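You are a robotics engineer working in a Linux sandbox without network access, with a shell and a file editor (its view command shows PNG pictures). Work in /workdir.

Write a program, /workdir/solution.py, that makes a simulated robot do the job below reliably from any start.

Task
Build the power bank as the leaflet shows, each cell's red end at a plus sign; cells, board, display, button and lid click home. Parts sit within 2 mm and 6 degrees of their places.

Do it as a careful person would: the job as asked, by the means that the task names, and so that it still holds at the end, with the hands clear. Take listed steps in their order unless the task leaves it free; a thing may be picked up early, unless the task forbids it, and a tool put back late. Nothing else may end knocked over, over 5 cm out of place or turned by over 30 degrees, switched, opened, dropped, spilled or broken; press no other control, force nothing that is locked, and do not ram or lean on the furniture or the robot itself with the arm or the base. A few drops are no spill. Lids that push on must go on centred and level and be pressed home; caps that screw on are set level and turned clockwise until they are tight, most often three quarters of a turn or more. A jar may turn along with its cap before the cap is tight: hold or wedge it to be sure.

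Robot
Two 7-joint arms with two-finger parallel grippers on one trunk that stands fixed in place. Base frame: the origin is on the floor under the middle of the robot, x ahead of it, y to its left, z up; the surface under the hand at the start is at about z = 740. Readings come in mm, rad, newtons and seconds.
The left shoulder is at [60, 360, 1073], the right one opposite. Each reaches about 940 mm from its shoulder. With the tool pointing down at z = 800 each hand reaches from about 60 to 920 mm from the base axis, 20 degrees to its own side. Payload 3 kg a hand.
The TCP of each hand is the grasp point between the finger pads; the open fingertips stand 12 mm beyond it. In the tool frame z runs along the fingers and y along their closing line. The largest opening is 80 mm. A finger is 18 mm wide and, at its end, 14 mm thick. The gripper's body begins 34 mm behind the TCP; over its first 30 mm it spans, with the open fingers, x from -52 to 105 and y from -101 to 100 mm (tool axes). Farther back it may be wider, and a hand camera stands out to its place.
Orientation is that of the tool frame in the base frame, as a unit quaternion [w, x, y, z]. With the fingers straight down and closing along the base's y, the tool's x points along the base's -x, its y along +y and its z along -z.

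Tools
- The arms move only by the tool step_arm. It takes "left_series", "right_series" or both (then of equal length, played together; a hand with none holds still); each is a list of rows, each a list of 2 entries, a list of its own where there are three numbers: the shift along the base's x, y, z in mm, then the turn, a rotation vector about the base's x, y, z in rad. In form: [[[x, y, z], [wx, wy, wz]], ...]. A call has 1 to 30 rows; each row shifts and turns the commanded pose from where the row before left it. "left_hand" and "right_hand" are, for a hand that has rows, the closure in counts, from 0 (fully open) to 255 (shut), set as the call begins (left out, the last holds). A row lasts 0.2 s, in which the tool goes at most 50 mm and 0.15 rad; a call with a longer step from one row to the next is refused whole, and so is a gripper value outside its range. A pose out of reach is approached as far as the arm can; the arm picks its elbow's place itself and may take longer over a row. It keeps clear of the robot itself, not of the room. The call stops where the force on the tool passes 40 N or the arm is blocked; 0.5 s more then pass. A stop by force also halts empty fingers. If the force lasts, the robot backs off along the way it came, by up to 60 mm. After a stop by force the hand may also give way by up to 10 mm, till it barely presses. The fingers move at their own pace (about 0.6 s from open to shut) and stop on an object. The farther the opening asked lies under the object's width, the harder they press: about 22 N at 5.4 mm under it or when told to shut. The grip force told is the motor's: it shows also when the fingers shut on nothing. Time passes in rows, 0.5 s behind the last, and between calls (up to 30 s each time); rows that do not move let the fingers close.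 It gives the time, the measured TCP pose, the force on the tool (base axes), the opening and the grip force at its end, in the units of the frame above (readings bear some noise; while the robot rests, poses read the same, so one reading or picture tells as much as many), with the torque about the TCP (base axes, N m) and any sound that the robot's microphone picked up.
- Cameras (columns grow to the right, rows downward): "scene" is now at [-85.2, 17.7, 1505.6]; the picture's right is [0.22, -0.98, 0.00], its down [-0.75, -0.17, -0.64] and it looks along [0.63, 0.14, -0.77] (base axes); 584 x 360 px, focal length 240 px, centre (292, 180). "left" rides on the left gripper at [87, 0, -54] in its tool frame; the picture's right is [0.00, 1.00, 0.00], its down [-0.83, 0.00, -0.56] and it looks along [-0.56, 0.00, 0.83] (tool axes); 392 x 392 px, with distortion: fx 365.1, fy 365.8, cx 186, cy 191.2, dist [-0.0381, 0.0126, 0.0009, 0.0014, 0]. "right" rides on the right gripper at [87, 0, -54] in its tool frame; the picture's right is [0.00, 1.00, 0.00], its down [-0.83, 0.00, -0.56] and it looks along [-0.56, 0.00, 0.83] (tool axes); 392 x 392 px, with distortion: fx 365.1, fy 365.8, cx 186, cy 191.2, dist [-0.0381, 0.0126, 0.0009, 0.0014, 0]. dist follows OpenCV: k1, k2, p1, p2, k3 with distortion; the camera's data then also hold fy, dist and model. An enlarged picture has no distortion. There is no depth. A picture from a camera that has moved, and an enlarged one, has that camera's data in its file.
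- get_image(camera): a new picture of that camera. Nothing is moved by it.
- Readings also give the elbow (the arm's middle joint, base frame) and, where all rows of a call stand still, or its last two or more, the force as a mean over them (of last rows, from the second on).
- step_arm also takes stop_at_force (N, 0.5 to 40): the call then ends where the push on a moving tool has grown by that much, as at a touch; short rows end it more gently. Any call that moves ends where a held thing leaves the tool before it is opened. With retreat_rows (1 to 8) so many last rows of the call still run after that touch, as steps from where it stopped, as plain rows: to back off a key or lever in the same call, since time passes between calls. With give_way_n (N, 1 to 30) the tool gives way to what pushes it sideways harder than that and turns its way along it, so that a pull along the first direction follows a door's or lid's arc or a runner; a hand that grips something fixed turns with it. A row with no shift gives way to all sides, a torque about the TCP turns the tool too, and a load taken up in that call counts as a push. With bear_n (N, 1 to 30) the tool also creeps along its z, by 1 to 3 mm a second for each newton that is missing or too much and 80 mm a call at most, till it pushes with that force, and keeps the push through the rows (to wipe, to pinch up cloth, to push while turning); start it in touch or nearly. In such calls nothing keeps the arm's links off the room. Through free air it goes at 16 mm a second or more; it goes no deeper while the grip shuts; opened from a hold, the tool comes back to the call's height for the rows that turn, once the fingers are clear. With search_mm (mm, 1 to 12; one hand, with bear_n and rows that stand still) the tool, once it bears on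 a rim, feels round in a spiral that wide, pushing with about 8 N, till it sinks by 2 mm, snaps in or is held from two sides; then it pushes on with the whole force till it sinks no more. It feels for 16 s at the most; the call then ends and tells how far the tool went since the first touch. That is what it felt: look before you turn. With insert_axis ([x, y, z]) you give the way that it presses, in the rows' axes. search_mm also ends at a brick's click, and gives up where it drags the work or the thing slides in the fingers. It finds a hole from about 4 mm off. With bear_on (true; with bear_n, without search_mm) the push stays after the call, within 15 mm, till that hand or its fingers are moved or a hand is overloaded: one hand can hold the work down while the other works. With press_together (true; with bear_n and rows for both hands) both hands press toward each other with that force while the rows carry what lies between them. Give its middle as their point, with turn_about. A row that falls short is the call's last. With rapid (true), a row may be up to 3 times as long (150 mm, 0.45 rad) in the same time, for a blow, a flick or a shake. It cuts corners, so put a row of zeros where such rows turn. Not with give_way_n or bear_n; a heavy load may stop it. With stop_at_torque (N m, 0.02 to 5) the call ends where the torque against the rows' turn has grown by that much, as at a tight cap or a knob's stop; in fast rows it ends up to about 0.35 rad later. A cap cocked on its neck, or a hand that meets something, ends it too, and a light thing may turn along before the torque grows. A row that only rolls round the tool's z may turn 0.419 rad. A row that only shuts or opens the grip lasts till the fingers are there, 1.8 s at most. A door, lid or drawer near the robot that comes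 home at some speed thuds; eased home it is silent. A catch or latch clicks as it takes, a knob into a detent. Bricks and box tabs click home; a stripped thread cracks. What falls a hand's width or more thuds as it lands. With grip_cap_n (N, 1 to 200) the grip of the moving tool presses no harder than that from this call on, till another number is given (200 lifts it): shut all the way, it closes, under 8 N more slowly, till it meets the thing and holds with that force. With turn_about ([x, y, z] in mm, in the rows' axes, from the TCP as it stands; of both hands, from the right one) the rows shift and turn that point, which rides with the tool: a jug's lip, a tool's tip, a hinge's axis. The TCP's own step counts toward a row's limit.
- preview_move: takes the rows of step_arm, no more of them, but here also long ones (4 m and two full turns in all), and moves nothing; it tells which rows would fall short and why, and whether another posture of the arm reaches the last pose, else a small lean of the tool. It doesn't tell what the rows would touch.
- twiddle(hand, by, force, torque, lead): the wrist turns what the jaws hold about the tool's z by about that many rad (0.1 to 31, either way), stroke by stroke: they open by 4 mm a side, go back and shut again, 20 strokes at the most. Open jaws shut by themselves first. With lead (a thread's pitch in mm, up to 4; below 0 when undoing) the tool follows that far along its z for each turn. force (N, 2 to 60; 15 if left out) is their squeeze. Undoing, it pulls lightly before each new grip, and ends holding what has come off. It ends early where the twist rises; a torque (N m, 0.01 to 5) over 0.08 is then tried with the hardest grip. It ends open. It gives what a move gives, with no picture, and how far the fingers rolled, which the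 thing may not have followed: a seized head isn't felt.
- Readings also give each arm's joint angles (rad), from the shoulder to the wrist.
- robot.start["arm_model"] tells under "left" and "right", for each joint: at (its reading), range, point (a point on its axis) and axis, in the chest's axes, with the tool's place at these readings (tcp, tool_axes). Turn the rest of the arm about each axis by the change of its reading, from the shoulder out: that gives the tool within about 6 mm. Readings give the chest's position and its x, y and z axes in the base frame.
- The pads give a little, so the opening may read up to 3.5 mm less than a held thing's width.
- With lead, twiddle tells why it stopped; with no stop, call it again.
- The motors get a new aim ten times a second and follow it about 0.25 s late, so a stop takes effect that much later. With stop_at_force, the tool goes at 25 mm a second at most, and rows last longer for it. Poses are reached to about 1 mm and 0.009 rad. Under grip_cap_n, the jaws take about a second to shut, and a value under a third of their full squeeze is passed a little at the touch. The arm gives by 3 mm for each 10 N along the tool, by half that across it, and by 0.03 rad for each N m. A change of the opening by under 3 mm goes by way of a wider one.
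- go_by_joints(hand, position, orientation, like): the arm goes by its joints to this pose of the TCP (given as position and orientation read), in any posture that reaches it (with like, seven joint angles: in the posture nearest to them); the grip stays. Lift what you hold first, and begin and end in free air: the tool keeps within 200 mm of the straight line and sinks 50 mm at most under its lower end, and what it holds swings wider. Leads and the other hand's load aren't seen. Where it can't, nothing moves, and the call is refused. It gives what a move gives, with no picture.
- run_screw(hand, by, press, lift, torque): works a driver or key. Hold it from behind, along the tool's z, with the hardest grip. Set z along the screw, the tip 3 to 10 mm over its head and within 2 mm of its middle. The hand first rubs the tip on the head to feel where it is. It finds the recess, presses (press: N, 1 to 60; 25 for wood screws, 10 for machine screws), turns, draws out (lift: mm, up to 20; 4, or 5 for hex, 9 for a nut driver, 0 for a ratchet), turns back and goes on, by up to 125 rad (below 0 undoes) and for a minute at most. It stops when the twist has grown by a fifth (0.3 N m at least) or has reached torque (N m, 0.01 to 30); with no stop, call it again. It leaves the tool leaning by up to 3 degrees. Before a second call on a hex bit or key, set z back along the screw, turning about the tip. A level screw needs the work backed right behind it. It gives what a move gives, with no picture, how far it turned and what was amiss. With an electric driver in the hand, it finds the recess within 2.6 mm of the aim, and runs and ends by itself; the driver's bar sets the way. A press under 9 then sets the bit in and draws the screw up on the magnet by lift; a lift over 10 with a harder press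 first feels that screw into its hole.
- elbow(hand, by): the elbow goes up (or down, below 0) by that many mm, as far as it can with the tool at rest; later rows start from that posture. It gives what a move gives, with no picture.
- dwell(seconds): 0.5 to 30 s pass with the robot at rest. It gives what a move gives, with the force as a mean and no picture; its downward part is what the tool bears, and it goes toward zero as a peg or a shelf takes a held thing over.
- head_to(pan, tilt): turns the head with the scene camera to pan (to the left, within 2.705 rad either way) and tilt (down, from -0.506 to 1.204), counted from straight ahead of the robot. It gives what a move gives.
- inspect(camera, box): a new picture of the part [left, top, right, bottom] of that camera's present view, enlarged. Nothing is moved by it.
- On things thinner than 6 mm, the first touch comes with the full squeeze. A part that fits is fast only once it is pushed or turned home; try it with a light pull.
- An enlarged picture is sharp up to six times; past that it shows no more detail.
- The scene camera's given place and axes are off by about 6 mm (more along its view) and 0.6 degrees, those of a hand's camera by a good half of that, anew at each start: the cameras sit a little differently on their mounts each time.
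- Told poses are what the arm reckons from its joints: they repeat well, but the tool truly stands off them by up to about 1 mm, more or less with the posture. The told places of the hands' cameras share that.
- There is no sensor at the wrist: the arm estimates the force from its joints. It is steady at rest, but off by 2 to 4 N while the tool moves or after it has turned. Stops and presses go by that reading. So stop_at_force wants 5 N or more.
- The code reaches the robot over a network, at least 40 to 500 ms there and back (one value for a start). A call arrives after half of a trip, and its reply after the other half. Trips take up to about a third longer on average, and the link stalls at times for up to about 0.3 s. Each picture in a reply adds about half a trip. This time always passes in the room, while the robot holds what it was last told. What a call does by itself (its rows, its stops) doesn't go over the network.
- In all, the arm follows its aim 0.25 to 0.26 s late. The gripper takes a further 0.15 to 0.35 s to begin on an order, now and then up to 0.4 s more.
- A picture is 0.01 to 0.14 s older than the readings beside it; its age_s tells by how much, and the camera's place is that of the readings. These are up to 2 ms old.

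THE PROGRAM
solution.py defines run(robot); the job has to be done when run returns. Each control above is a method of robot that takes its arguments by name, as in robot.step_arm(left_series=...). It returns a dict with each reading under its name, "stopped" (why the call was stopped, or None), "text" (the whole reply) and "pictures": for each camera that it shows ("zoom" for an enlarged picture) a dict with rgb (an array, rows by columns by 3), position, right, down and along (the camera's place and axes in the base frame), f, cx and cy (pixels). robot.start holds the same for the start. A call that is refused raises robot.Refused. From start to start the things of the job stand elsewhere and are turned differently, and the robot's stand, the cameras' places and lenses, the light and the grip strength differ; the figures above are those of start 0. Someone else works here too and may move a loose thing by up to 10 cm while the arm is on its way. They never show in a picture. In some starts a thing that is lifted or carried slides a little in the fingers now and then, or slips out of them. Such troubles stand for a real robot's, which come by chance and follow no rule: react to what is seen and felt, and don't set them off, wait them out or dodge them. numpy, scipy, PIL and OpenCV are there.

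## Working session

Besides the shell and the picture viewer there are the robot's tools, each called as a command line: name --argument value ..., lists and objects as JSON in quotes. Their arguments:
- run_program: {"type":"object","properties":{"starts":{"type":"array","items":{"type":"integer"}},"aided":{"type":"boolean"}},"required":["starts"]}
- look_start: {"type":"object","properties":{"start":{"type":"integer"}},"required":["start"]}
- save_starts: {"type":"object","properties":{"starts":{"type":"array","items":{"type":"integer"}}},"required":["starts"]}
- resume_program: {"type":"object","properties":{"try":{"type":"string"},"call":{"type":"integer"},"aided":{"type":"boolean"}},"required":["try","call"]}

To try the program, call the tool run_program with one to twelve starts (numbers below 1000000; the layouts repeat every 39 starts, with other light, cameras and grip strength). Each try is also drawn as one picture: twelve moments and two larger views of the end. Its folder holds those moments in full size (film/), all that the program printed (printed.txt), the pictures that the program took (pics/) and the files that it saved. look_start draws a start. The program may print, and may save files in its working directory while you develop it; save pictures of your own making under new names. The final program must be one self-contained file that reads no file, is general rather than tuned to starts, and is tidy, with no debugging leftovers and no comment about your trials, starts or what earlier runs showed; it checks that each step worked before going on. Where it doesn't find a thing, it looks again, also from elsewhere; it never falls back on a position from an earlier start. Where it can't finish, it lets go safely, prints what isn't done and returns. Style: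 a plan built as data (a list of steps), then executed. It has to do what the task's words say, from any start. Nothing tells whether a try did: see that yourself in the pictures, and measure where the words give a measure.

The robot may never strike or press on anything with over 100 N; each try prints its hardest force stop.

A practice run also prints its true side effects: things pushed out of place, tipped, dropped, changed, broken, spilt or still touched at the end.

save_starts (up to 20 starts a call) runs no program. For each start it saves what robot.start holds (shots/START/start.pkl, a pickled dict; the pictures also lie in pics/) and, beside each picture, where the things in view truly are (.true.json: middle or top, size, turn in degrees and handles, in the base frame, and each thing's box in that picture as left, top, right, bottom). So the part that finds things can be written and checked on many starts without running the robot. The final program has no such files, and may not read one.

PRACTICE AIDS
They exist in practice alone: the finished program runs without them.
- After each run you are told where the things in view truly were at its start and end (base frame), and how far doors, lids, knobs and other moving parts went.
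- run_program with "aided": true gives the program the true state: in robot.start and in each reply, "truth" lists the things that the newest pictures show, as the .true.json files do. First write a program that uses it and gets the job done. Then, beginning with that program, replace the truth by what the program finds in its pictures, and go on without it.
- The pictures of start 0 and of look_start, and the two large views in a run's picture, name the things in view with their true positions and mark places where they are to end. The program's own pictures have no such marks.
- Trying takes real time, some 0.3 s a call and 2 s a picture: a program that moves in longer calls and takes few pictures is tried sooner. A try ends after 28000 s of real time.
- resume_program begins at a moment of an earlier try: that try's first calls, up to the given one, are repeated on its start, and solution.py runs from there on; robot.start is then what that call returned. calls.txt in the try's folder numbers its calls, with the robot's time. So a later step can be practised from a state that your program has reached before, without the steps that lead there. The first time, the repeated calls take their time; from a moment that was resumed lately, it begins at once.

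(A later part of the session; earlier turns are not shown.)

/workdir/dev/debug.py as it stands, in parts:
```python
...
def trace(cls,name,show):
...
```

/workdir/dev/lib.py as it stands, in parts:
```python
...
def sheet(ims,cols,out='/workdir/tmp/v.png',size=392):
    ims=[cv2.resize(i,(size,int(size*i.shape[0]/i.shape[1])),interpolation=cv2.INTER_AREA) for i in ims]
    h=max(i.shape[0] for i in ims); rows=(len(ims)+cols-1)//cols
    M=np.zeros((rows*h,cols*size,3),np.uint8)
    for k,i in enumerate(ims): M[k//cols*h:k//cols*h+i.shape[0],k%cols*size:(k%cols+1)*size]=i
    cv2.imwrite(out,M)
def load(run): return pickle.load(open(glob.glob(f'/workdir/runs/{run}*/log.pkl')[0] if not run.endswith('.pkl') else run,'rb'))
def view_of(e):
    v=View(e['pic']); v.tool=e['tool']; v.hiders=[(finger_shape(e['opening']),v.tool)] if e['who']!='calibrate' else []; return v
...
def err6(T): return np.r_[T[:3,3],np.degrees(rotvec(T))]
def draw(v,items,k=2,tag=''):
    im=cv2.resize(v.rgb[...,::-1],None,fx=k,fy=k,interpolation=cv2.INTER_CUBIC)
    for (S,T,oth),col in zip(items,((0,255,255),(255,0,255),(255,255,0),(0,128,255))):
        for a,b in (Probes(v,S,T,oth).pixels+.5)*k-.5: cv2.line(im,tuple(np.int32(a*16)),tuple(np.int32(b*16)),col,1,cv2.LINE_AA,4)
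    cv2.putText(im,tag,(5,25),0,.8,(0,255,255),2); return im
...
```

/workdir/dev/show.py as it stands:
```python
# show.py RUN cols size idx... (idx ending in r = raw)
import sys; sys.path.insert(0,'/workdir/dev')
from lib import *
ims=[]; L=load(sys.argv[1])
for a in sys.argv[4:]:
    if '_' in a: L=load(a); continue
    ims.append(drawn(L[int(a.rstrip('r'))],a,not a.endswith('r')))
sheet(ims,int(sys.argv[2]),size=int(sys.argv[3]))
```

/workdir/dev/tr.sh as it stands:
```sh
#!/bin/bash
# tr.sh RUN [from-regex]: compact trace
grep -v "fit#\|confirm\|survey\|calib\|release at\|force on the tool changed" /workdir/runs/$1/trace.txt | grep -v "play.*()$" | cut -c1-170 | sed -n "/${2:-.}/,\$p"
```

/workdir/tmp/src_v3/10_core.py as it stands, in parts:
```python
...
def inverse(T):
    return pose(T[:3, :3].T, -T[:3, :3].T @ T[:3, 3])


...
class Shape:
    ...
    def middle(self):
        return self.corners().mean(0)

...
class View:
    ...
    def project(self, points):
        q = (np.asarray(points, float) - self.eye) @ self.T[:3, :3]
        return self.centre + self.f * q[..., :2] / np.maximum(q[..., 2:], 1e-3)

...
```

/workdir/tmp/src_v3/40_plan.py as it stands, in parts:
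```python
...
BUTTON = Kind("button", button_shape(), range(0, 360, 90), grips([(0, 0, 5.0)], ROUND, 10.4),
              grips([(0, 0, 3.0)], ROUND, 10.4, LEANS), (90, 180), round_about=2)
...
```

run_program --starts '[78,79,80,81,84,85,86,87,89,91,93,95]'

```text
start 78: the program ran to its end; ended at 1073 s after 554 calls; force stops 0; side effects: none; picture: runs/038_start78/film.png
truly, at the start (base frame, mm): power bank case middle [644.0, 148.0, 747.0], turned 173.0 degrees; contact bridge middle [571.0, -90.0, 752.0], turned -115.0 degrees; port plate middle [553.0, -128.0, 753.0], turned -115.0 degrees; torch plate middle [535.0, -166.0, 753.0], turned -115.0 degrees; round cell middle [473.0, 328.0, 749.0], turned 124.0 degrees; round cell middle [415.0, 346.0, 749.0], turned -165.0 degrees; round cell middle [663.0, 264.0, 752.0], turned -96.0 degrees; round cell middle [757.0, 325.0, 751.0], turned 179.0 degrees; charging board middle [467.0, 205.0, 760.0], turned 152.0 degrees; charge display middle [472.0, -123.0, 754.0], turned -115.0 degrees; button cap middle [425.0, -68.0, 756.0], turned -115.0 degrees; power bank lid middle [456.0, 197.0, 747.0], turned -99.0 degrees; torch lamp middle [538.0, -302.0, 754.0], turned -90.0 degrees; fittings board middle [490.0, -98.0, 745.0], turned -115.0 degrees; main board middle [475.0, -340.0, 752.0], turned -90.0 degrees; round loudspeaker middle [588.0, -302.0, 754.0], turned -90.0 degrees
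truly, at the end (base frame, mm): power bank case middle [613.0, 131.0, 747.0], turned 119.0 degrees; port plate middle [554.0, -126.0, 753.0], turned -115.0 degrees; torch plate middle [534.0, -164.0, 753.0], turned -116.0 degrees; round cell middle [613.0, 154.0, 751.0], turned 119.0 degrees; round cell middle [593.0, 144.0, 751.0], turned 119.0 degrees; round cell middle [628.0, 81.0, 751.0], turned 119.0 degrees; round cell middle [647.0, 92.0, 751.0], turned 119.0 degrees; power bank lid middle [456.0, 197.0, 747.0], turned -99.0 degrees
torch plate: the case is not where it was
torch plate: the case is not where it was
torch plate: the case is not where it was
torch plate: the case is not where it was
torch plate: the case is not where it was
torch plate: the case is not where it was
torch plate: the case is not where it was
torch plate: the case is not where it was
torch plate: the case is not where it was
seated 8 t=1073 wall-elbow 291 back -3

start 79: the program ran to its end; ended at 732 s after 344 calls; force stops 0; side effects: none; picture: runs/038_start79/film.png
truly, at the start (base frame, mm): power bank case middle [725.0, 120.0, 747.0], turned 121.0 degrees; contact bridge middle [771.0, -43.0, 752.0], turned -91.0 degrees; port plate middle [770.0, -85.0, 753.0], turned -91.0 degrees; torch plate middle [770.0, -127.0, 753.0], turned -91.0 degrees; round cell middle [642.0, 463.0, 749.0], turned 89.0 degrees; round cell middle [656.0, 314.0, 753.0], turned 86.0 degrees; round cell middle [744.0, 460.0, 749.0], turned 41.0 degrees; round cell middle [829.0, 375.0, 752.0], turned 165.0 degrees; charging board middle [549.0, -74.0, 747.0], turned -76.0 degrees; charge display middle [695.0, -114.0, 754.0], turned -91.0 degrees; button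 cap middle [628.0, -83.0, 756.0], turned -91.0 degrees; power bank lid middle [573.0, 114.0, 747.0], turned -62.0 degrees; cell board middle [705.0, 344.0, 746.0], turned -87.0 degrees; fittings board middle [700.0, -84.0, 745.0], turned -91.0 degrees; torch lamp middle [688.0, -302.0, 754.0], turned -90.0 degrees; main board middle [625.0, -340.0, 752.0], turned -90.0 degrees
truly, at the end (base frame, mm): power bank case middle [671.0, 93.0, 747.0], turned 119.0 degrees; port plate middle [628.0, 169.0, 751.0], turned -61.0 degrees; round cell middle [652.0, 105.0, 751.0], turned 119.0 degrees; round cell middle [671.0, 116.0, 751.0], turned 119.0 degrees; round cell middle [706.0, 54.0, 751.0], turned 119.0 degrees; round cell middle [686.0, 44.0, 751.0], turned 119.0 degrees; charge display middle [634.0, 147.0, 758.0], turned -60.0 degrees; button cap middle [650.0, 157.0, 760.0], turned -118.0 degrees; power bank lid middle [672.0, 93.0, 758.0], turned 119.0 degrees
seated 11 t=732 wall-elbow 303 back 1

start 80: the program ran to its end; ended at 746 s after 399 calls; force stops 0; side effects: none; picture: runs/038_start80/film.png
truly, at the start (base frame, mm): power bank case middle [731.0, 84.0, 747.0], turned 55.0 degrees; contact bridge middle [680.0, -93.0, 752.0], turned -90.0 degrees; port plate middle [680.0, -135.0, 753.0], turned -90.0 degrees; torch plate middle [680.0, -177.0, 753.0], turned -90.0 degrees; round cell middle [453.0, 189.0, 749.0], turned -101.0 degrees; round cell middle [541.0, 408.0, 749.0], turned 63.0 degrees; round cell middle [587.0, 190.0, 749.0], turned 145.0 degrees; round cell middle [801.0, 321.0, 749.0], turned 47.0 degrees; charging board middle [534.0, -243.0, 747.0], turned -61.0 degrees; charge display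 middle [605.0, -165.0, 754.0], turned -90.0 degrees; button cap middle [538.0, -135.0, 756.0], turned -90.0 degrees; power bank lid middle [576.0, 52.0, 747.0], turned 114.0 degrees; torch lamp middle [588.0, -352.0, 754.0], turned -90.0 degrees; round loudspeaker middle [638.0, -352.0, 754.0], turned -90.0 degrees; earpiece middle [588.0, -390.0, 753.0], turned -90.0 degrees; vibration motor middle [638.0, -390.0, 754.0], turned -90.0 degrees
truly, at the end (base frame, mm): power bank case middle [683.0, 62.0, 747.0], turned 121.0 degrees; port plate middle [638.0, 137.0, 751.0], turned -59.0 degrees; round cell middle [663.0, 73.0, 751.0], turned 121.0 degrees; round cell middle [719.0, 24.0, 751.0], turned 121.0 degrees; round cell middle [682.0, 84.0, 751.0], turned 121.0 degrees; charge display middle [643.0, 115.0, 758.0], turned -58.0 degrees; button cap middle [660.0, 125.0, 760.0], turned -32.0 degrees; power bank lid middle [683.0, 61.0, 758.0], turned 122.0 degrees
charging board: the case is not where it was
charging board: the case is not where it was
seated 11 t=746 wall-elbow 215 back 1

start 81: the program ran to its end; ended at 727 s after 399 calls; force stops 0; side effects: none; picture: runs/038_start81/film.png
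truly, at the start (base frame, mm): power bank case middle [704.0, 17.0, 747.0], turned 106.0 degrees; contact bridge middle [680.0, -143.0, 752.0], turned -90.0 degrees; port plate middle [680.0, -185.0, 753.0], turned -90.0 degrees; torch plate middle [680.0, -227.0, 753.0], turned -90.0 degrees; round cell middle [446.0, 170.0, 749.0], turned -108.0 degrees; round cell middle [599.0, 396.0, 749.0], turned 167.0 degrees; round cell middle [576.0, 329.0, 749.0], turned -160.0 degrees; round cell middle [661.0, 163.0, 751.0], turned 52.0 degrees; charging board middle [663.0, -303.0, 747.0], turned -55.0 degrees; charge display middle [605.0, -215.0, 754.0], turned -90.0 degrees; button cap middle [538.0, -185.0, 756.0], turned -90.0 degrees; power bank lid middle [529.0, 21.0, 747.0], turned -57.0 degrees; cell board middle [605.0, 210.0, 746.0], turned -72.0 degrees; fittings board middle [610.0, -185.0, 745.0], turned -90.0 degrees; torch lamp middle [588.0, -402.0, 754.0], turned -90.0 degrees; round loudspeaker middle [638.0, -402.0, 754.0], turned -90.0 degrees
truly, at the end (base frame, mm): power bank case middle [677.0, 8.0, 747.0], turned 91.0 degrees; port plate middle [675.0, 96.0, 751.0], turned -89.0 degrees; torch plate middle [679.0, -80.0, 751.0], turned -89.0 degrees; round cell middle [687.0, 28.0, 751.0], turned 91.0 degrees; round cell middle [665.0, 28.0, 751.0], turned 91.0 degrees; round cell middle [689.0, -41.0, 751.0], turned 91.0 degrees; charge display middle [669.0, 74.0, 758.0], turned -89.0 degrees; button cap middle [688.0, 75.0, 760.0], turned -83.0 degrees; power bank lid middle [677.0, 8.0, 758.0], turned 91.0 degrees
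contact bridge: the right hand stopped on its way: stopped in row 8 (right hand): the held thing left the tool; the commanded pose is now the measured one
second near cell: the left hand stopped on its way: stopped in row 15 (left hand): the held thing left the tool; the commanded pose is now the measured one
seated 11 t=727 wall-elbow 190 back 1

start 84: the program ran to its end; ended at 645 s after 343 calls; force stops 0; side effects: none; picture: runs/038_start84/film.png
truly, at the start (base frame, mm): power bank case middle [491.0, -37.0, 747.0], turned -93.0 degrees; contact bridge middle [771.0, -127.0, 752.0], turned -78.0 degrees; port plate middle [779.0, -168.0, 753.0], turned -78.0 degrees; torch plate middle [788.0, -209.0, 753.0], turned -78.0 degrees; round cell middle [507.0, 146.0, 749.0], turned -79.0 degrees; round cell middle [577.0, 186.0, 749.0], turned -4.0 degrees; round cell middle [620.0, 373.0, 753.0], turned 119.0 degrees; round cell middle [793.0, 162.0, 749.0], turned -154.0 degrees; charging board middle [637.0, -134.0, 751.0], turned -33.0 degrees; charge display middle [712.0, -213.0, 754.0], turned -78.0 degrees; button cap middle [640.0, -198.0, 756.0], turned -78.0 degrees; power bank lid middle [685.0, 49.0, 747.0], turned 109.0 degrees; cell board middle [631.0, 319.0, 746.0], turned -84.0 degrees; torch lamp middle [638.0, -352.0, 754.0], turned -90.0 degrees; main board middle [575.0, -390.0, 752.0], turned -90.0 degrees; round loudspeaker middle [688.0, -352.0, 754.0], turned -90.0 degrees
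truly, at the end (base frame, mm): power bank case middle [508.0, -35.0, 747.0], turned -90.0 degrees; port plate middle [508.0, -123.0, 751.0], turned -90.0 degrees; round cell middle [497.0, 13.0, 751.0], turned -90.0 degrees; round cell middle [519.0, 14.0, 751.0], turned -90.0 degrees; round cell middle [497.0, -57.0, 751.0], turned -90.0 degrees; round cell middle [519.0, -56.0, 751.0], turned -90.0 degrees; charge display middle [514.0, -102.0, 758.0], turned -89.0 degrees; button cap middle [495.0, -102.0, 760.0], turned -58.0 degrees; power bank lid middle [508.0, -35.0, 758.0], turned -90.0 degrees
first far cell: the cell is not where it was
seated 11 t=644 wall-elbow 245 back 1

start 85: the program ran to its end; ended at 426 s after 226 calls; force stops 0; side effects: none; picture: runs/038_start85/film.png
truly, at the start (base frame, mm): power bank case middle [638.0, 9.0, 747.0], turned 36.0 degrees; contact bridge middle [664.0, -228.0, 752.0], turned -85.0 degrees; port plate middle [667.0, -270.0, 753.0], turned -85.0 degrees; torch plate middle [671.0, -312.0, 753.0], turned -85.0 degrees; round cell middle [444.0, 192.0, 753.0], turned -5.0 degrees; round cell middle [431.0, 67.0, 749.0], turned -162.0 degrees; round cell middle [573.0, 217.0, 753.0], turned -100.0 degrees; round cell middle [722.0, 149.0, 749.0], turned -80.0 degrees; charging board middle [376.0, -69.0, 747.0], turned -41.0 degrees; charge display middle [595.0, -306.0, 754.0], turned -85.0 degrees; button cap middle [526.0, -281.0, 756.0], turned -85.0 degrees; power bank lid middle [505.0, -61.0, 747.0], turned 88.0 degrees; fittings board middle [598.0, -275.0, 745.0], turned -85.0 degrees; cell board middle [548.0, 221.0, 746.0], turned -100.0 degrees; round loudspeaker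 middle [588.0, -452.0, 754.0], turned -90.0 degrees; power bank leaflet middle [861.0, -2.0, 873.0], turned -85.0 degrees
truly, at the end (base frame, mm): power bank case middle [640.0, 7.0, 747.0], turned 91.0 degrees; port plate middle [667.0, -270.0, 753.0], turned -85.0 degrees; torch plate middle [671.0, -312.0, 753.0], turned -85.0 degrees; round cell middle [652.0, -42.0, 751.0], turned 91.0 degrees; round cell middle [630.0, -42.0, 751.0], turned 91.0 degrees; round cell middle [629.0, 27.0, 751.0], turned 91.0 degrees; round cell middle [651.0, 27.0, 751.0], turned 91.0 degrees; charging board middle [639.0, 77.0, 753.0], turned 90.0 degrees; charge display middle [595.0, -306.0, 754.0], turned -85.0 degrees; button cap middle [526.0, -281.0, 756.0], turned -85.0 degrees; power bank lid middle [505.0, -61.0, 747.0], turned 88.0 degrees
second near cell: the cell lies askew
display: the left hand stopped on its way: stopped in row 12 (left hand): the arm was blocked (forearm on something outside); the commanded pose is now the measured one
display: the left hand stopped on its way: stopped in row 3 (left hand): the arm was blocked (forearm on something outside); the commanded pose is now the measured one
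display: the left hand stopped on its way: stopped in row 3 (left hand): the arm was blocked; the commanded pose is now the measured one
display: the left hand stopped on its way: stopped in row 2 (left hand): the arm was blocked (forearm on something outside); the commanded pose is now the measured one
display: the left hand stopped on its way: stopped in row 3 (left hand): the arm was blocked (forearm on something outside); the commanded pose is now the measured one
display: the left hand stopped on its way: stopped in row 2 (left hand): the arm was blocked; the commanded pose is now the measured one
display: the left hand stopped on its way: stopped in row 3 (left hand): the arm was blocked; the commanded pose is now the measured one
display: the left hand stopped on its way: stopped in row 2 (left hand): the arm was blocked; the commanded pose is now the measured one
display: the left hand stopped on its way: stopped in row 4 (left hand): the arm was blocked; the commanded pose is now the measured one
seated 6 t=426 wall-elbow 123 back 1

start 86: the program ran to its end; ended at 641 s after 363 calls; force stops 0; side effects: none; picture: runs/038_start86/film.png
truly, at the start (base frame, mm): power bank case middle [621.0, 55.0, 747.0], turned -92.0 degrees; contact bridge middle [653.0, -173.0, 752.0], turned -109.0 degrees; port plate middle [640.0, -213.0, 753.0], turned -109.0 degrees; torch plate middle [626.0, -253.0, 753.0], turned -109.0 degrees; round cell middle [466.0, 306.0, 753.0], turned 47.0 degrees; round cell middle [514.0, 126.0, 749.0], turned 136.0 degrees; round cell middle [598.0, 357.0, 752.0], turned -74.0 degrees; round cell middle [802.0, 176.0, 749.0], turned 54.0 degrees; charging board middle [773.0, 71.0, 747.0], turned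 -22.0 degrees; charge display middle [559.0, -217.0, 754.0], turned -109.0 degrees; button cap middle [506.0, -166.0, 756.0], turned -109.0 degrees; power bank lid middle [703.0, 76.0, 747.0], turned -85.0 degrees; cell board middle [573.0, 288.0, 746.0], turned -74.0 degrees; torch lamp middle [588.0, -402.0, 754.0], turned -90.0 degrees; fittings board middle [574.0, -190.0, 745.0], turned -109.0 degrees; round loudspeaker middle [638.0, -402.0, 754.0], turned -90.0 degrees
truly, at the end (base frame, mm): power bank case middle [623.0, 55.0, 747.0], turned -92.0 degrees; port plate middle [620.0, -34.0, 751.0], turned -92.0 degrees; round cell middle [611.0, 34.0, 751.0], turned -92.0 degrees; round cell middle [614.0, 104.0, 751.0], turned -92.0 degrees; round cell middle [634.0, 33.0, 751.0], turned -92.0 degrees; charging board middle [621.0, -15.0, 753.0], turned -92.0 degrees; charge display middle [627.0, -12.0, 758.0], turned -92.0 degrees; button cap middle [608.0, -11.0, 760.0], turned -104.0 degrees; power bank lid middle [623.0, 55.0, 758.0], turned -92.0 degrees
seated 11 t=641 wall-elbow 234 back 1

start 87: the program ran to its end; ended at 783 s after 421 calls; force stops 0; side effects: none; picture: runs/038_start87/film.png
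truly, at the start (base frame, mm): power bank case middle [761.0, 5.0, 747.0], turned 173.0 degrees; contact bridge middle [790.0, -160.0, 752.0], turned -70.0 degrees; port plate middle [804.0, -200.0, 753.0], turned -70.0 degrees; torch plate middle [819.0, -239.0, 753.0], turned -70.0 degrees; round cell middle [630.0, 232.0, 753.0], turned -81.0 degrees; round cell middle [686.0, 314.0, 753.0], turned 86.0 degrees; round cell middle [754.0, 260.0, 753.0], turned -97.0 degrees; round cell middle [776.0, 150.0, 749.0], turned 22.0 degrees; charging board middle [497.0, 19.0, 747.0], turned 16.0 degrees; charge display middle [744.0, -253.0, 754.0], turned -70.0 degrees; button cap middle [671.0, -248.0, 756.0], turned -70.0 degrees; power bank lid middle [582.0, 48.0, 747.0], turned 100.0 degrees; main board middle [575.0, -440.0, 752.0], turned -90.0 degrees; torch lamp middle [638.0, -402.0, 754.0], turned -90.0 degrees; cell board middle [729.0, 263.0, 746.0], turned -97.0 degrees; earpiece middle [638.0, -440.0, 753.0], turned -90.0 degrees
truly, at the end (base frame, mm): power bank case middle [672.0, -61.0, 747.0], turned -121.0 degrees; port plate middle [625.0, -136.0, 751.0], turned -121.0 degrees; round cell middle [688.0, -14.0, 751.0], turned -121.0 degrees; round cell middle [670.0, -85.0, 751.0], turned -121.0 degrees; round cell middle [707.0, -25.0, 751.0], turned -121.0 degrees; round cell middle [651.0, -73.0, 751.0], turned -121.0 degrees; charging board middle [635.0, -121.0, 753.0], turned -121.0 degrees; charge display middle [642.0, -121.0, 758.0], turned -121.0 degrees; button cap middle [626.0, -111.0, 760.0], turned -67.0 degrees; power bank lid middle [672.0, -62.0, 758.0], turned -121.0 degrees
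second far cell: the left hand stopped on its way: stopped in row 10 (left hand): the held thing left the tool; the commanded pose is now the measured one
second far cell: the left hand stopped on its way: stopped in row 9 (left hand): the held thing left the tool; the commanded pose is now the measured one
second near cell: the left hand stopped on its way: stopped in row 15 (left hand): the held thing left the tool; the commanded pose is now the measured one
seated 11 t=783 wall-elbow 169 back 1

start 89: the program ran to its end; ended at 637 s after 338 calls; force stops 0; side effects: none; picture: runs/038_start89/film.png
truly, at the start (base frame, mm): power bank case middle [800.0, 126.0, 747.0], turned -75.0 degrees; contact bridge middle [759.0, -27.0, 752.0], turned -88.0 degrees; port plate middle [761.0, -69.0, 753.0], turned -88.0 degrees; torch plate middle [762.0, -111.0, 753.0], turned -88.0 degrees; round cell middle [548.0, 289.0, 752.0], turned 75.0 degrees; round cell middle [611.0, 228.0, 749.0], turned 62.0 degrees; round cell middle [719.0, 237.0, 749.0], turned -101.0 degrees; round cell middle [708.0, 453.0, 751.0], turned -136.0 degrees; charging board middle [539.0, 201.0, 747.0], turned 140.0 degrees; charge display middle [687.0, -101.0, 754.0], turned -88.0 degrees; button cap middle [619.0, -74.0, 756.0], turned -88.0 degrees; power bank lid middle [540.0, 96.0, 747.0], turned -143.0 degrees; torch lamp middle [638.0, -302.0, 754.0], turned -90.0 degrees; round loudspeaker middle [688.0, -302.0, 754.0], turned -90.0 degrees; fittings board middle [691.0, -71.0, 745.0], turned -88.0 degrees; vibration motor middle [688.0, -340.0, 754.0], turned -90.0 degrees
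truly, at the end (base frame, mm): power bank case middle [518.0, -76.0, 747.0], turned -105.0 degrees; port plate middle [495.0, -162.0, 751.0], turned -105.0 degrees; torch plate middle [541.0, 9.0, 751.0], turned -105.0 degrees; round cell middle [523.0, -100.0, 751.0], turned -105.0 degrees; round cell middle [520.0, -27.0, 751.0], turned -105.0 degrees; round cell middle [542.0, -32.0, 751.0], turned -105.0 degrees; round cell middle [501.0, -94.0, 751.0], turned -105.0 degrees; charging board middle [499.0, -144.0, 753.0], turned -105.0 degrees; charge display middle [506.0, -142.0, 758.0], turned -106.0 degrees; button cap middle [488.0, -137.0, 760.0], turned -65.0 degrees; power bank lid middle [517.0, -76.0, 758.0], turned -105.0 degrees
seated 11 t=637 wall-elbow 315 back 1

start 91: the program ran to its end; ended at 621 s after 341 calls; force stops 0; side effects: none; picture: runs/038_start91/film.png
truly, at the start (base frame, mm): power bank case middle [628.0, -27.0, 747.0], turned -3.0 degrees; contact bridge middle [732.0, -190.0, 752.0], turned -94.0 degrees; port plate middle [730.0, -232.0, 753.0], turned -94.0 degrees; torch plate middle [727.0, -274.0, 753.0], turned -94.0 degrees; round cell middle [508.0, 250.0, 753.0], turned -89.0 degrees; round cell middle [558.0, 252.0, 753.0], turned -89.0 degrees; round cell middle [676.0, 290.0, 753.0], turned -3.0 degrees; round cell middle [772.0, 150.0, 749.0], turned 24.0 degrees; charging board middle [492.0, -27.0, 747.0], turned 31.0 degrees; charge display middle [653.0, -257.0, 754.0], turned -94.0 degrees; button cap middle [588.0, -223.0, 756.0], turned -94.0 degrees; power bank lid middle [567.0, 95.0, 747.0], turned -29.0 degrees; cell board middle [583.0, 252.0, 746.0], turned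 -89.0 degrees; torch lamp middle [588.0, -402.0, 754.0], turned -90.0 degrees; round loudspeaker middle [638.0, -402.0, 754.0], turned -90.0 degrees; fittings board middle [660.0, -228.0, 745.0], turned -94.0 degrees
truly, at the end (base frame, mm): power bank case middle [631.0, -22.0, 747.0], turned -1.0 degrees; port plate middle [719.0, -24.0, 751.0], turned 179.0 degrees; torch plate middle [543.0, -21.0, 751.0], turned 179.0 degrees; round cell middle [652.0, -12.0, 751.0], turned -1.0 degrees; round cell middle [652.0, -34.0, 751.0], turned -1.0 degrees; charge display middle [697.0, -17.0, 758.0], turned 179.0 degrees; button cap middle [697.0, -36.0, 760.0], turned -122.0 degrees; power bank lid middle [631.0, -22.0, 758.0], turned -1.0 degrees
seated 11 t=621 wall-elbow 207 back 2

start 93: the program ran to its end; ended at 667 s after 350 calls; force stops 0; side effects: none; picture: runs/038_start93/film.png
truly, at the start (base frame, mm): power bank case middle [752.0, -96.0, 747.0], turned -86.0 degrees; contact bridge middle [658.0, -148.0, 752.0], turned -120.0 degrees; port plate middle [637.0, -185.0, 753.0], turned -120.0 degrees; torch plate middle [616.0, -221.0, 753.0], turned -120.0 degrees; round cell middle [535.0, 300.0, 753.0], turned -90.0 degrees; round cell middle [587.0, 392.0, 749.0], turned -153.0 degrees; round cell middle [677.0, 260.0, 753.0], turned -22.0 degrees; round cell middle [781.0, 361.0, 749.0], turned 25.0 degrees; charging board middle [661.0, 107.0, 747.0], turned 120.0 degrees; charge display middle [557.0, -173.0, 754.0], turned -120.0 degrees; power bank lid middle [520.0, 69.0, 747.0], turned -136.0 degrees; torch lamp middle [588.0, -352.0, 754.0], turned -90.0 degrees; main board middle [525.0, -390.0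, 752.0], turned -90.0 degrees; earpiece middle [588.0, -390.0, 753.0], turned -90.0 degrees; microphone middle [588.0, -430.0, 753.0], turned -90.0 degrees; round loudspeaker middle [638.0, -352.0, 754.0], turned -90.0 degrees
truly, at the end (base frame, mm): power bank case middle [458.0, 194.0, 747.0], turned -90.0 degrees; port plate middle [457.0, 106.0, 751.0], turned -90.0 degrees; round cell middle [446.0, 242.0, 751.0], turned -90.0 degrees; round cell middle [468.0, 244.0, 751.0], turned -90.0 degrees; round cell middle [446.0, 173.0, 751.0], turned -90.0 degrees; round cell middle [469.0, 173.0, 751.0], turned -90.0 degrees; charging board middle [458.0, 124.0, 753.0], turned -90.0 degrees; charge display middle [464.0, 127.0, 758.0], turned -90.0 degrees; button cap middle [445.0, 127.0, 760.0], turned -86.0 degrees; power bank lid middle [458.0, 194.0, 758.0], turned -90.0 degrees
contact bridge: the case is not where it was
seated 11 t=666 wall-elbow 278 back 1

start 95: the program ran to its end; ended at 745 s after 422 calls; force stops 0; side effects: none; picture: runs/038_start95/film.png
truly, at the start (base frame, mm): power bank case middle [780.0, 91.0, 747.0], turned -10.0 degrees; contact bridge middle [708.0, -152.0, 752.0], turned -69.0 degrees; port plate middle [722.0, -192.0, 753.0], turned -69.0 degrees; torch plate middle [737.0, -231.0, 753.0], turned -69.0 degrees; round cell middle [551.0, 212.0, 749.0], turned -23.0 degrees; round cell middle [685.0, 250.0, 753.0], turned -90.0 degrees; round cell middle [637.0, 106.0, 749.0], turned 53.0 degrees; round cell middle [784.0, 357.0, 749.0], turned 54.0 degrees; charging board middle [833.0, -291.0, 747.0], turned 25.0 degrees; charge display middle [663.0, -246.0, 754.0], turned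 -69.0 degrees; button cap middle [590.0, -242.0, 756.0], turned -69.0 degrees; power bank lid middle [558.0, 58.0, 747.0], turned -95.0 degrees; cell board middle [710.0, 250.0, 746.0], turned -90.0 degrees; fittings board middle [657.0, -216.0, 745.0], turned -69.0 degrees; main board middle [625.0, -440.0, 752.0], turned -90.0 degrees; torch lamp middle [688.0, -402.0, 754.0], turned -90.0 degrees
truly, at the end (base frame, mm): power bank case middle [672.0, -32.0, 747.0], turned -121.0 degrees; port plate middle [626.0, -107.0, 751.0], turned -121.0 degrees; round cell middle [671.0, -54.0, 751.0], turned -121.0 degrees; round cell middle [707.0, 5.0, 751.0], turned -121.0 degrees; round cell middle [688.0, 17.0, 751.0], turned -121.0 degrees; round cell middle [651.0, -44.0, 751.0], turned -121.0 degrees; charge display middle [642.0, -92.0, 758.0], turned -118.0 degrees; button cap middle [626.0, -82.0, 760.0], turned -55.0 degrees; power bank lid middle [672.0, -32.0, 758.0], turned -121.0 degrees
contact bridge: the left hand stopped on its way: stopped in row 7 (left hand): the held thing left the tool; the commanded pose is now the measured one
charging board: the charging board is not where it was
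torch plate: the case is not where it was
seated 11 t=745 wall-elbow 206 back 1
```

```bash
cd /workdir; grep -A22 "===== torch" runs/038_start78/trace.txt | grep -v settle | cut -c1-140 | head -24; echo; grep -B8 "!! align" runs/038_start80/trace.txt | grep "see_case\|!!" | cut -c1-140;  grep -B8 "!! align" runs/038_start95/trace.txt | grep "see_case\|!!" | cut -c1-140; echo; dev/tr.sh 038_start85 "second near" | grep -v "inhand\|aligned" | head -32 | cut -c1-150
```

```text
===== torch plate t=536
  confirm torch plate (0.87 rest 0 [535.2 -166.0 751.9] [0.06 0.12 -115.1])
    fit#75 pick torch plate s=0.57 e=41 [535.8 -165.9 744.2 -0.30 1.58 -115.5] d [0.49 -0.13 1.37 1.54]
    fit#75 pick torch plate s=0.56 e=41 [535.8 -165.9 744.3 -0.41 1.47 -115.6] d [0.50 -0.11 1.40 1.50]
      play t=558 [534.7 -165.8 766.4] aim [535.6 -166.5 766.7] F [0.70 -0.30 -0.60] w 53.90  ()
  picked torch plate left cost 0.02 w 39.60 twist -22.55
    fit#76 see_held torch plate s=0.72 e=52 [653.2 54.53 770.9 0.51 -1.10 -61.54] d [-0.75 -0.44 1.16 0.67]
    fit#76 see_held torch plate s=0.75 e=53 [653.1 54.64 771.0 0.63 -1.42 -61.43] d [-0.89 -0.30 1.30 1.02]
  inhand [0.18 0.03 1.43 -0.09 -0.99 0.16]
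    fit#76 see_case case s=0.37 e=95 [614.4 130.9 740.3 -0.23 0.35 118.6] d [1.65 -0.89 -0.91 0.18]
    fit#76 see_case case s=0.37 e=90 [614.1 131.1 740.6 -0.23 0.34 118.7] d [1.38 -0.70 -0.60 0.12]
  !! align the case is not where it was
      play t=573 [534.3 -167.1 773.1] aim [535.4 -166.6 773.3] F [-1.00 -1.50 0.80] w 39.60  ()
      play t=575 [534.4 -167.2 768.5] aim [534.4 -167.2 768.5] F [-0.30 0.00 -0.40] w 39.60 stopped in row 8 (left hand): the force on the t
  lowered [0.87 -0.63 3.21 0.43 0.15 0.21]
===== torch plate t=579
  confirm case (0.47 rest 0 [612.5 130.8 748.2] [0.15 0.30 118.5])
  case at [612.5 130.8 741.0 0.15 0.30 118.5]
--
===== torch plate t=629
  confirm case (0.62 rest 0 [613.1 130.1 748.5] [-0.05 0.44 118.5])
  case at [613.1 130.0 741.3 -0.05 0.44 118.5]
--
===== torch plate t=682

    fit#55 see_case case s=0.41 e=67 [682.1 63.17 740.5 -0.22 -0.15 121.3] d [1.53 0.04 0.10 0.18]
    fit#55 see_case case s=0.41 e=62 [682.1 63.15 740.5 -0.22 -0.15 121.3] d [1.53 0.03 0.10 0.18]
  !! align the case is not where it was
    fit#61 see_case case s=0.49 e=81 [682.2 63.41 740.3 -0.77 0.11 121.5] d [0.67 0.47 -0.53 0.05]
    fit#62 see_case case s=0.45 e=94 [682.1 63.66 740.3 -0.78 -0.01 121.5] d [-0.12 0.24 0.01 0.12]
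    fit#62 see_case case s=0.46 e=92 [682.1 63.61 740.4 -0.79 -0.01 121.5] d [-0.07 0.19 0.03 0.12]
  !! align the case is not where it was
    fit#83 see_case case s=0.47 e=90 [671.3 -33.51 740.6 0.26 0.09 -120.6] d [0.43 -0.12 -0.28 0.06]
    fit#83 see_case case s=0.40 e=85 [671.2 -33.36 740.6 0.26 0.09 -120.7] d [0.42 0.03 -0.29 0.02]
  !! align the case is not where it was

===== second near cell t=270
  picked cell left cost 0.28 w 64.10 twist 72.12
  lowered [0.22 0.56 0.11 -0.28 0.11 -0.47]
  offset (2.43 5.69 0.81 0.35) set()
  !! finish the cell lies askew
===== second near cell t=309
  offset (2.97 7.84 4.23 0.72) set()
  picked cell left cost 1.11 w 64.10 twist 69.80
  lowered [-0.61 0.02 0.08 -0.15 0.21 -0.42]
  offset (0.59 7.42 0.40 0.73) set()
  pressed 14 {'snap'}
  offset (1.38 0.28 1.48 0.90) {'snap'}
===== charging board t=351
  picked charging board left cost 0.37 w 34.10 twist -122.73
  lowered [0.30 0.27 0.57 -0.72 0.04 -0.14]
  offset (0.90 0.86 1.83 0.67) set()
  pressed 14 {'snap'}
  offset (0.92 -0.43 0.92 0.73) {'snap'}
===== display t=408
      play t=412 [556.1 279.9 1083.1] aim [556.1 279.9 1083.1] F [-2.20 4.10 2.30] w 79.90 stopped in row 12 (left hand): the arm was blocked (forearm
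  !! travel the left hand stopped on its way: stopped in row 12 (left hand): the arm was blocked (forearm on something outside); the commanded pose is
===== display t=412
      play t=414 [550.3 287.7 1099.7] aim [550.3 287.7 1099.7] F [-0.70 2.50 2.20] w 79.90 stopped in row 3 (left hand): the arm was blocked (forearm 
  !! travel the left hand stopped on its way: stopped in row 3 (left hand): the arm was blocked (forearm on something outside); the commanded pose is 
===== display t=414
      play t=416 [546.5 297.1 1113.6] aim [546.5 297.1 1113.6] F [-0.10 2.50 1.90] w 79.90 stopped in row 3 (left hand): the arm was blocked; the comm
  !! travel the left hand stopped on its way: stopped in row 3 (left hand): the arm was blocked; the commanded pose is now the measured one
===== display t=416
      play t=417 [544.7 298.8 1118.0] aim [544.7 298.8 1118.0] F [-0.10 4.40 1.70] w 79.90 stopped in row 2 (left hand): the arm was blocked (forearm 
  !! travel the left hand stopped on its way: stopped in row 2 (left hand): the arm was blocked (forearm on something outside); the commanded pose is 
===== display t=417
      play t=418 [542.3 305.5 1127.0] aim [542.3 305.5 1127.0] F [0.40 3.20 0.80] w 79.90 stopped in row 3 (left hand): the arm was blocked (forearm o
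```

```bash
cd /workdir && python3 - <<'P'
import sys; sys.path.insert(0,'dev')
from lib import *
E=np.load('runs/038_start85/elbow.npy'); E=E[E[:,0]>0]
print(E[(E[:,1]>345)][::2,1:].round(1)[:24])
for r in ('038_start85','038_start80'):
    L=load(r); print([(i,e['who']) for i,e in enumerate(L) if e['who'] in('offset_of',)])
P
grep "=====\|!!" runs/038_start85/trace.txt | head -8 | cut -c1-50; grep -B3 "cell lies askew" runs/038_start85/trace.txt | cut -c1-120
```

```text
[[ 345.2  650.9   28.4  783.2  295.2  197.1 1231.    -0.2]
 [ 349.6  648.9   27.8  785.7  293.   197.  1234.    -0.2]
 [ 356.4  519.2  380.7 1220.2   40.   409.1 1395.1   -0.4]
 [ 375.6  371.8  -65.7  779.5  174.   168.  1311.1   -0.1]
 [ 380.4  371.7  -65.2  757.6  179.2  156.1 1298.    -0.1]
 [ 387.9  638.    73.   785.3  248.9  150.  1237.1   -0.6]
 [ 391.7  637.6   72.5  775.4  251.   146.  1230.    -0.6]
 [ 396.6  637.7   72.2  767.3  254.   145.9 1223.8   -0.6]
 [ 401.   637.9   73.1  796.1  246.   152.  1242.1   -0.6]
 [ 405.6  631.1   73.2  769.3  250.   144.9 1229.9   -0.6]
 [ 408.4  637.3   72.8  795.1  247.1  151.1 1241.    -0.6]
 [ 414.5  550.3  287.7 1099.7   99.1  435.2 1388.    -0.9]
 [ 417.4  544.7  298.8 1118.    88.1  436.9 1388.9   -0.9]
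 [ 420.2  540.9  307.8 1131.1   79.1  434.1 1391.2   -0.8]
 [ 423.2  535.1  326.8 1156.    64.8  433.1 1391.    -0.7]
 [ 426.2  527.5  354.3 1190.2   49.9  430.8 1392.2   -0.6]]
[(23, 'offset_of'), (28, 'offset_of'), (29, 'offset_of'), (34, 'offset_of'), (35, 'offset_of'), (40, 'offset_of'), (41, 'offset_of'), (46, 'offset_of'), (50, 'offset_of'), (53, 'offset_of'), (54, 'offset_of'), (59, 'offset_of'), (60, 'offset_of')]
[(24, 'offset_of'), (31, 'offset_of'), (32, 'offset_of'), (38, 'offset_of'), (39, 'offset_of'), (44, 'offset_of'), (45, 'offset_of'), (50, 'offset_of'), (51, 'offset_of'), (69, 'offset_of'), (70, 'offset_of'), (75, 'offset_of'), (76, 'offset_of'), (81, 'offset_of'), (82, 'offset_of'), (89, 'offset_of'), (94, 'offset_of'), (99, 'offset_of'), (100, 'offset_of')]
===== contact bridge t=0
===== first far cell t=127
===== second far cell t=179
===== first near cell t=227
===== second near cell t=270
  !! finish the cell lies askew
===== second near cell t=309
===== charging board t=351
    fit#46 offset_of cell s=0.35 e=10 [653.9 27.97 756.8 0.19 -0.81 90.55] d [1.20 0.32 0.36 0.87]
    fit#46 see_case case s=0.50 e=93 [640.8 7.80 740.3 0.18 -0.23 91.10] d [-0.72 0.80 0.17 1.17]
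  offset (2.43 5.69 0.81 0.35) set()
  !! finish the cell lies askew
```

```bash
cd /workdir && python3 - <<'P'
import sys,glob; sys.path.insert(0,'dev')
from lib import *
for r in sorted(glob.glob('runs/03[78]_*')):
    E=np.load(r+'/elbow.npy'); left=pickle.load(open(r+'/bench.pkl','rb'))[0]['left']; Lf=E[E[:,0]>0]; Rt=E[E[:,0]<0]
    low=Lf[Lf[:,4]<1000]; k=low[:,6].argmax()
    print(r[-7:],'wall',left+150,'max',Lf[Lf[:,6].argmax(),2:].round(1),'low',low[k,2:].round(1),'j3',Lf[:,8].min().round(1),Lf[:,8].max().round(1),Rt[:,8].min().round(1),Rt[:,8].max().round(1))
P
```

```text
start34 wall 618.0 max [ 519.6  379.6 1220.3   44.   435.9 1390.2   -0.6] low [ 378.9  299.4  880.1   69.1  421.9 1393.    -0.7] j3 -0.7 0.4 -0.5 0.5
start78 wall 718.0 max [ 519.4  380.5 1221.    44.   427.  1391.9   -0.6] low [ 380.3  303.   880.9   65.9  407.  1396.    -0.5] j3 -0.7 0.2 -0.5 0.3
start79 wall 718.0 max [ 520.1  380.3 1219.7   41.   415.  1394.    -0.5] low [ 742.4  461.9  795.1  341.   404.  1233.1    0. ] j3 -0.5 0.4 -0.7 0.3
start80 wall 666.0 max [ 520.2  380.3 1219.5   46.8  451.1 1386.    -0.7] low [ 699.5  399.7  936.6  266.   368.7 1326.8   -0. ] j3 -0.7 0.4 -0.5 0.4
start81 wall 618.0 max [ 519.3  381.7 1218.5   42.1  427.9 1391.8   -0.6] low [ 700.5  399.9  936.9  266.1  368.2 1326.    -0. ] j3 -0.6 0.4 -0.7 0.4
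start84 wall 666.0 max [ 519.7  380.3 1220.1   43.   421.  1393.1   -0.5] low [ 545.6  400.   937.1  150.   367.  1387.1   -0.1] j3 -0.5 0.4 -0.4 0.4
start85 wall 566.0 max [ 546.5  297.1 1113.6   92.3  443.  1386.9   -0.9] low [ 699.9  400.1  937.2  265.9  369.9 1326.9   -0. ] j3 -1.0 0.4 -0.6 0.4
start86 wall 618.0 max [ 518.9  380.5 1220.1   39.1  383.9 1398.1   -0.2] low [ 700.2  400.   937.2  266.1  373.1 1325.9    0. ] j3 -0.3 0.4 -0.5 0.4
start87 wall 618.0 max [ 519.6  380.2 1220.5   45.1  449.1 1387.    -0.7] low [ 700.   399.5  937.2  265.1  375.9 1326.9    0. ] j3 -0.7 0.5 -0.5 0.5
start89 wall 718.0 max [ 708.2  456.2  766.5  339.   403.1 1236.1    0. ] low [ 708.2  456.2  766.5  339.   403.1 1236.1    0. ] j3 -0.3 0.5 -0.0 0.5
start91 wall 618.0 max [ 520.7  380.1 1219.8   43.1  410.9 1395.    -0.5] low [ 700.   400.1  937.   264.8  368.9 1327.    -0. ] j3 -0.6 0.2 -0.7 0.4
start93 wall 670.0 max [ 519.7  380.1 1219.4   41.   392.  1397.    -0.3] low [ 700.7  399.6  936.4  266.   368.1 1326.    -0. ] j3 -0.5 0.4 -0.4 0.4
start95 wall 618.0 max [ 519.6  379.9 1220.2   41.9  412.1 1395.    -0.5] low [ 700.9  400.   937.6  266.   369.1 1326.    -0. ] j3 -0.5 0.5 -0.8 0.4
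```

```bash
cd /workdir && python3 dev/show.py 038_start78 3 420 76 038_start80 55 62 038_start95 83 038_start85 46 50
```

```text
(no output)
```

View /workdir/tmp/v.png

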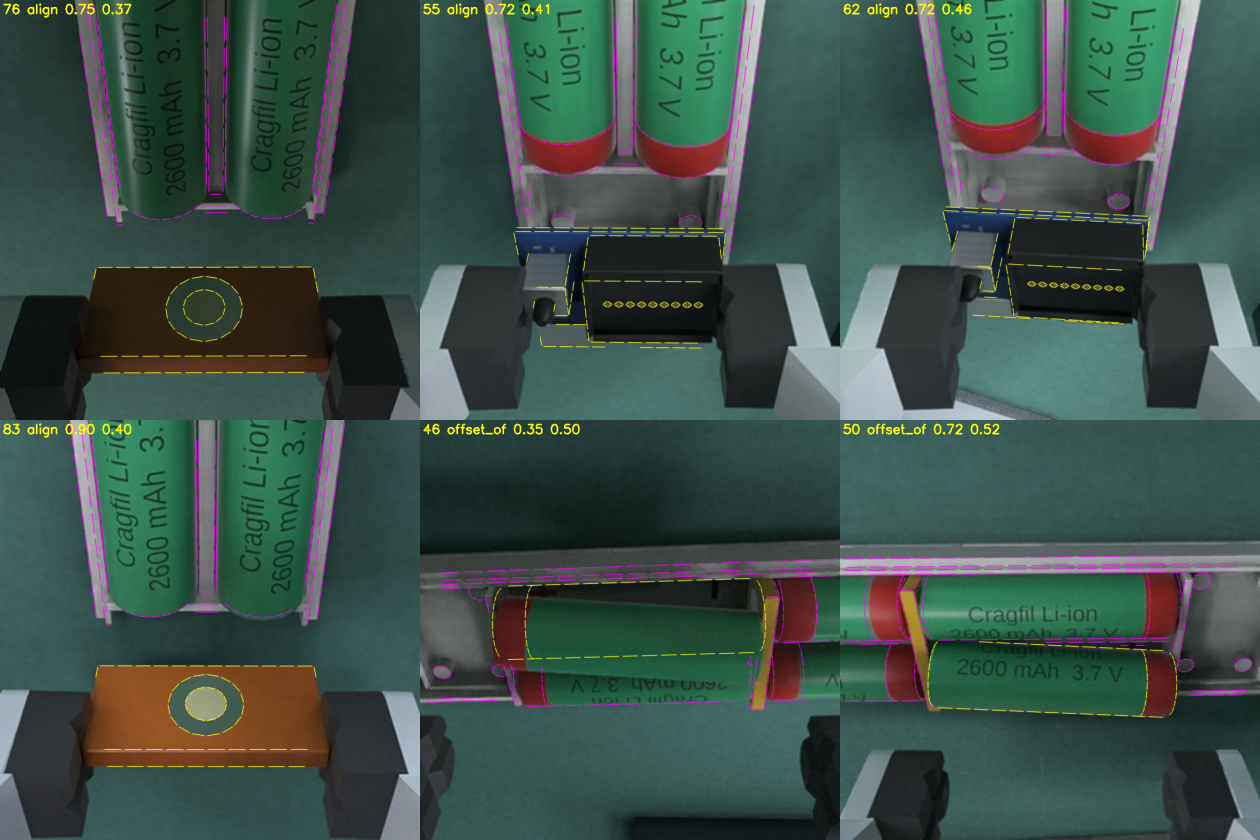

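```bash
cd /workdir && python3 - <<'P'
import glob,re,numpy as np,collections
D=collections.defaultdict(list)
for r in sorted(glob.glob('runs/03[78]_*')):
    step=None; last=None
    for l in open(r+'/trace.txt'):
        if l.startswith('====='): step=l.split(' t=')[0][6:]
        m=re.match(r'\s+fit#(\d+) (\w+) ([a-z ]+) s=([\d.]+) e=(-?\d+)',l)
        if m and m[2] in('see_case','see_held','pick','offset_of'):
            key=(m[2],m[3] if m[2]!='see_case' else step.split()[-1]); v=(float(m[4]),int(m[5]),r[-2:],int(m[1]))
            if last==(key,m[1]): D[key][-1]=max(D[key][-1],v)
            else: D[key].append(v)
            last=(key,m[1])
for k in sorted(D):
    v=sorted(D[k]); print(k,len(v),'med',v[len(v)//2][:2],' '.join(f'{s:.2f}/{e}@{r}#{i}' for s,e,r,i in v[:4]))
P
```

```text
('offset_of', 'button') 24 med (0.73, 16) 0.64/14@79#66 0.65/13@79#67 0.65/14@34#75 0.66/15@34#74
('offset_of', 'cell') 106 med (0.78, 59) 0.35/10@85#46 0.58/25@84#32 0.63/41@84#49 0.64/42@79#28
('offset_of', 'charging board') 26 med (0.76, 79) 0.63/51@80#70 0.66/57@80#69 0.67/74@85#59 0.70/63@87#65
('offset_of', 'contact bridge') 13 med (0.82, 69) 0.75/62@79#23 0.78/58@78#23 0.79/65@84#23 0.81/65@89#24
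('offset_of', 'display') 24 med (0.81, 73) 0.76/66@79#60 0.78/69@80#76 0.78/69@84#61 0.78/69@91#59
('offset_of', 'lid') 22 med (0.72, 85) 0.57/61@95#106 0.58/57@95#107 0.64/68@84#85 0.65/72@84#84
('offset_of', 'port plate') 11 med (0.91, 102) 0.74/54@79#79 0.79/57@81#97 0.80/55@91#76 0.81/57@80#94
('offset_of', 'torch plate') 11 med (0.88, 44) 0.80/62@79#74 0.84/61@91#71 0.86/60@80#89 0.87/45@87#84
('pick', 'button') 13 med (0.79, 18) 0.71/16@84#65 0.74/17@86#82 0.76/16@87#75 0.77/17@34#68
('pick', 'case') 13 med (0.82, 401) 0.14/-136@93#16 0.77/415@80#16 0.78/402@79#16 0.80/283@95#22
('pick', 'cell') 62 med (0.78, 58) 0.05/-50@84#26 0.59/37@79#45 0.65/41@79#26 0.65/45@89#27
('pick', 'charging board') 17 med (0.77, 116) 0.02/-103@95#56 0.75/125@78#56 0.75/126@85#57 0.75/139@89#51
('pick', 'contact bridge') 14 med (0.84, 72) 0.64/45@78#21 0.76/62@79#21 0.76/63@89#21 0.78/66@87#21
('pick', 'display') 12 med (0.86, 84) 0.84/82@84#59 0.84/82@87#69 0.85/82@93#61 0.85/83@95#69
('pick', 'lid') 11 med (0.77, 104) 0.69/92@80#97 0.71/91@95#104 0.74/98@93#85 0.75/102@79#82
('pick', 'port plate') 11 med (0.85, 107) 0.83/104@80#92 0.83/104@84#77 0.83/105@79#77 0.83/106@89#75
('pick', 'torch plate') 21 med (0.73, 62) 0.57/41@78#75 0.60/45@78#81 0.61/44@78#94 0.62/46@78#124
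('see_case', 'board') 42 med (0.62, 159) 0.41/67@80#55 0.44/126@89#54 0.46/92@80#62 0.47/136@89#53
('see_case', 'bridge') 30 med (0.83, 221) 0.79/230@80#22 0.79/265@80#23 0.80/203@93#26 0.80/213@89#22
('see_case', 'button') 50 med (0.63, 207) 0.50/149@81#87 0.50/176@79#68 0.50/235@79#67 0.51/188@80#83
('see_case', 'cell') 165 med (0.7, 262) 0.50/93@85#46 0.50/241@81#67 0.50/260@81#66 0.51/243@95#52
('see_case', 'display') 37 med (0.62, 114) 0.52/139@81#79 0.52/169@80#76 0.55/153@79#60 0.55/175@87#72
('see_case', 'lid') 35 med (0.65, 44) 0.58/31@80#100 0.58/38@34#92 0.58/216@80#98 0.58/241@81#101
('see_case', 'plate') 57 med (0.57, 128) 0.36/78@78#113 0.37/95@78#76 0.40/84@78#89 0.40/85@78#131
('see_held', 'button') 14 med (0.68, 9) 0.33/5@80#80 0.37/4@78#69 0.41/7@81#84 0.51/4@79#64
('see_held', 'cell') 58 med (0.74, 49) 0.60/27@91#45 0.61/31@81#43 0.61/41@79#27 0.63/30@78#27
('see_held', 'charging board') 16 med (0.79, 88) 0.59/74@80#61 0.72/80@80#55 0.72/80@80#62 0.75/84@80#68
('see_held', 'contact bridge') 17 med (0.83, 60) 0.78/52@80#23 0.78/53@80#22 0.80/55@79#22 0.80/56@87#22
('see_held', 'display') 13 med (0.79, 51) 0.61/27@91#57 0.69/39@80#74 0.73/42@78#63 0.79/49@34#63
('see_held', 'lid') 13 med (0.71, 54) 0.64/59@79#83 0.67/46@95#105 0.67/48@84#83 0.68/43@87#110
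('see_held', 'port plate') 11 med (0.93, 109) 0.89/104@84#78 0.89/104@87#105 0.90/103@95#100 0.90/104@86#95
('see_held', 'torch plate') 24 med (0.88, 69) 0.66/53@78#149 0.69/54@78#125 0.71/58@78#95 0.72/55@78#131
```

```bash
cd /workdir && python3 - <<'P'
import sys; sys.path.insert(0,'dev')
from lib import *
ims=[]
for r,i in (('038_start80',80),('038_start78',69),('038_start81',84),('038_start79',64)):
    e=load(r)[i]; v=view_of(e); f=max((f for f in e['fits'] if f['name']=='button'),key=lambda f:f['support'])
    im=draw(v,[(BUTTON.shape,f['T'],[])],k=6); u,w=(v.project(BUTTON.middle(f['T']))*6).astype(int); ims.append(im[max(w-350,0):w+350,u-350:u+350])
    print([err6(inverse(e['tool'])@f['T']) for f in e['fits'] if f['name']=='button'],e['opening'])
sheet(ims,4,size=300)
P
```

```text
[array([   0.38,    0.03,   16.3 ,   -0.12, -179.38,    0.07]), array([   0.45,    0.05,   16.25,   -0.12, -179.31,    0.08])] 9.0
[array([   0.59,   -0.23,   17.21,  127.03, -126.7 ,   -0.84]), array([   0.88,   -0.55,   16.97, -127.25,  126.93,    1.3 ])] 8.4
[array([ -0.06,   0.14,  15.93, 127.38, 126.65,  -0.33]), array([  0.03,   0.16,  15.87, 127.37, 126.65,  -0.36])] 9.2
[array([  0.07,  -0.46,  16.16, -89.8 , 154.97,  -0.2 ]), array([  0.58,  -0.04,  15.77, -90.02, 155.35,   1.07])] 9.0
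```

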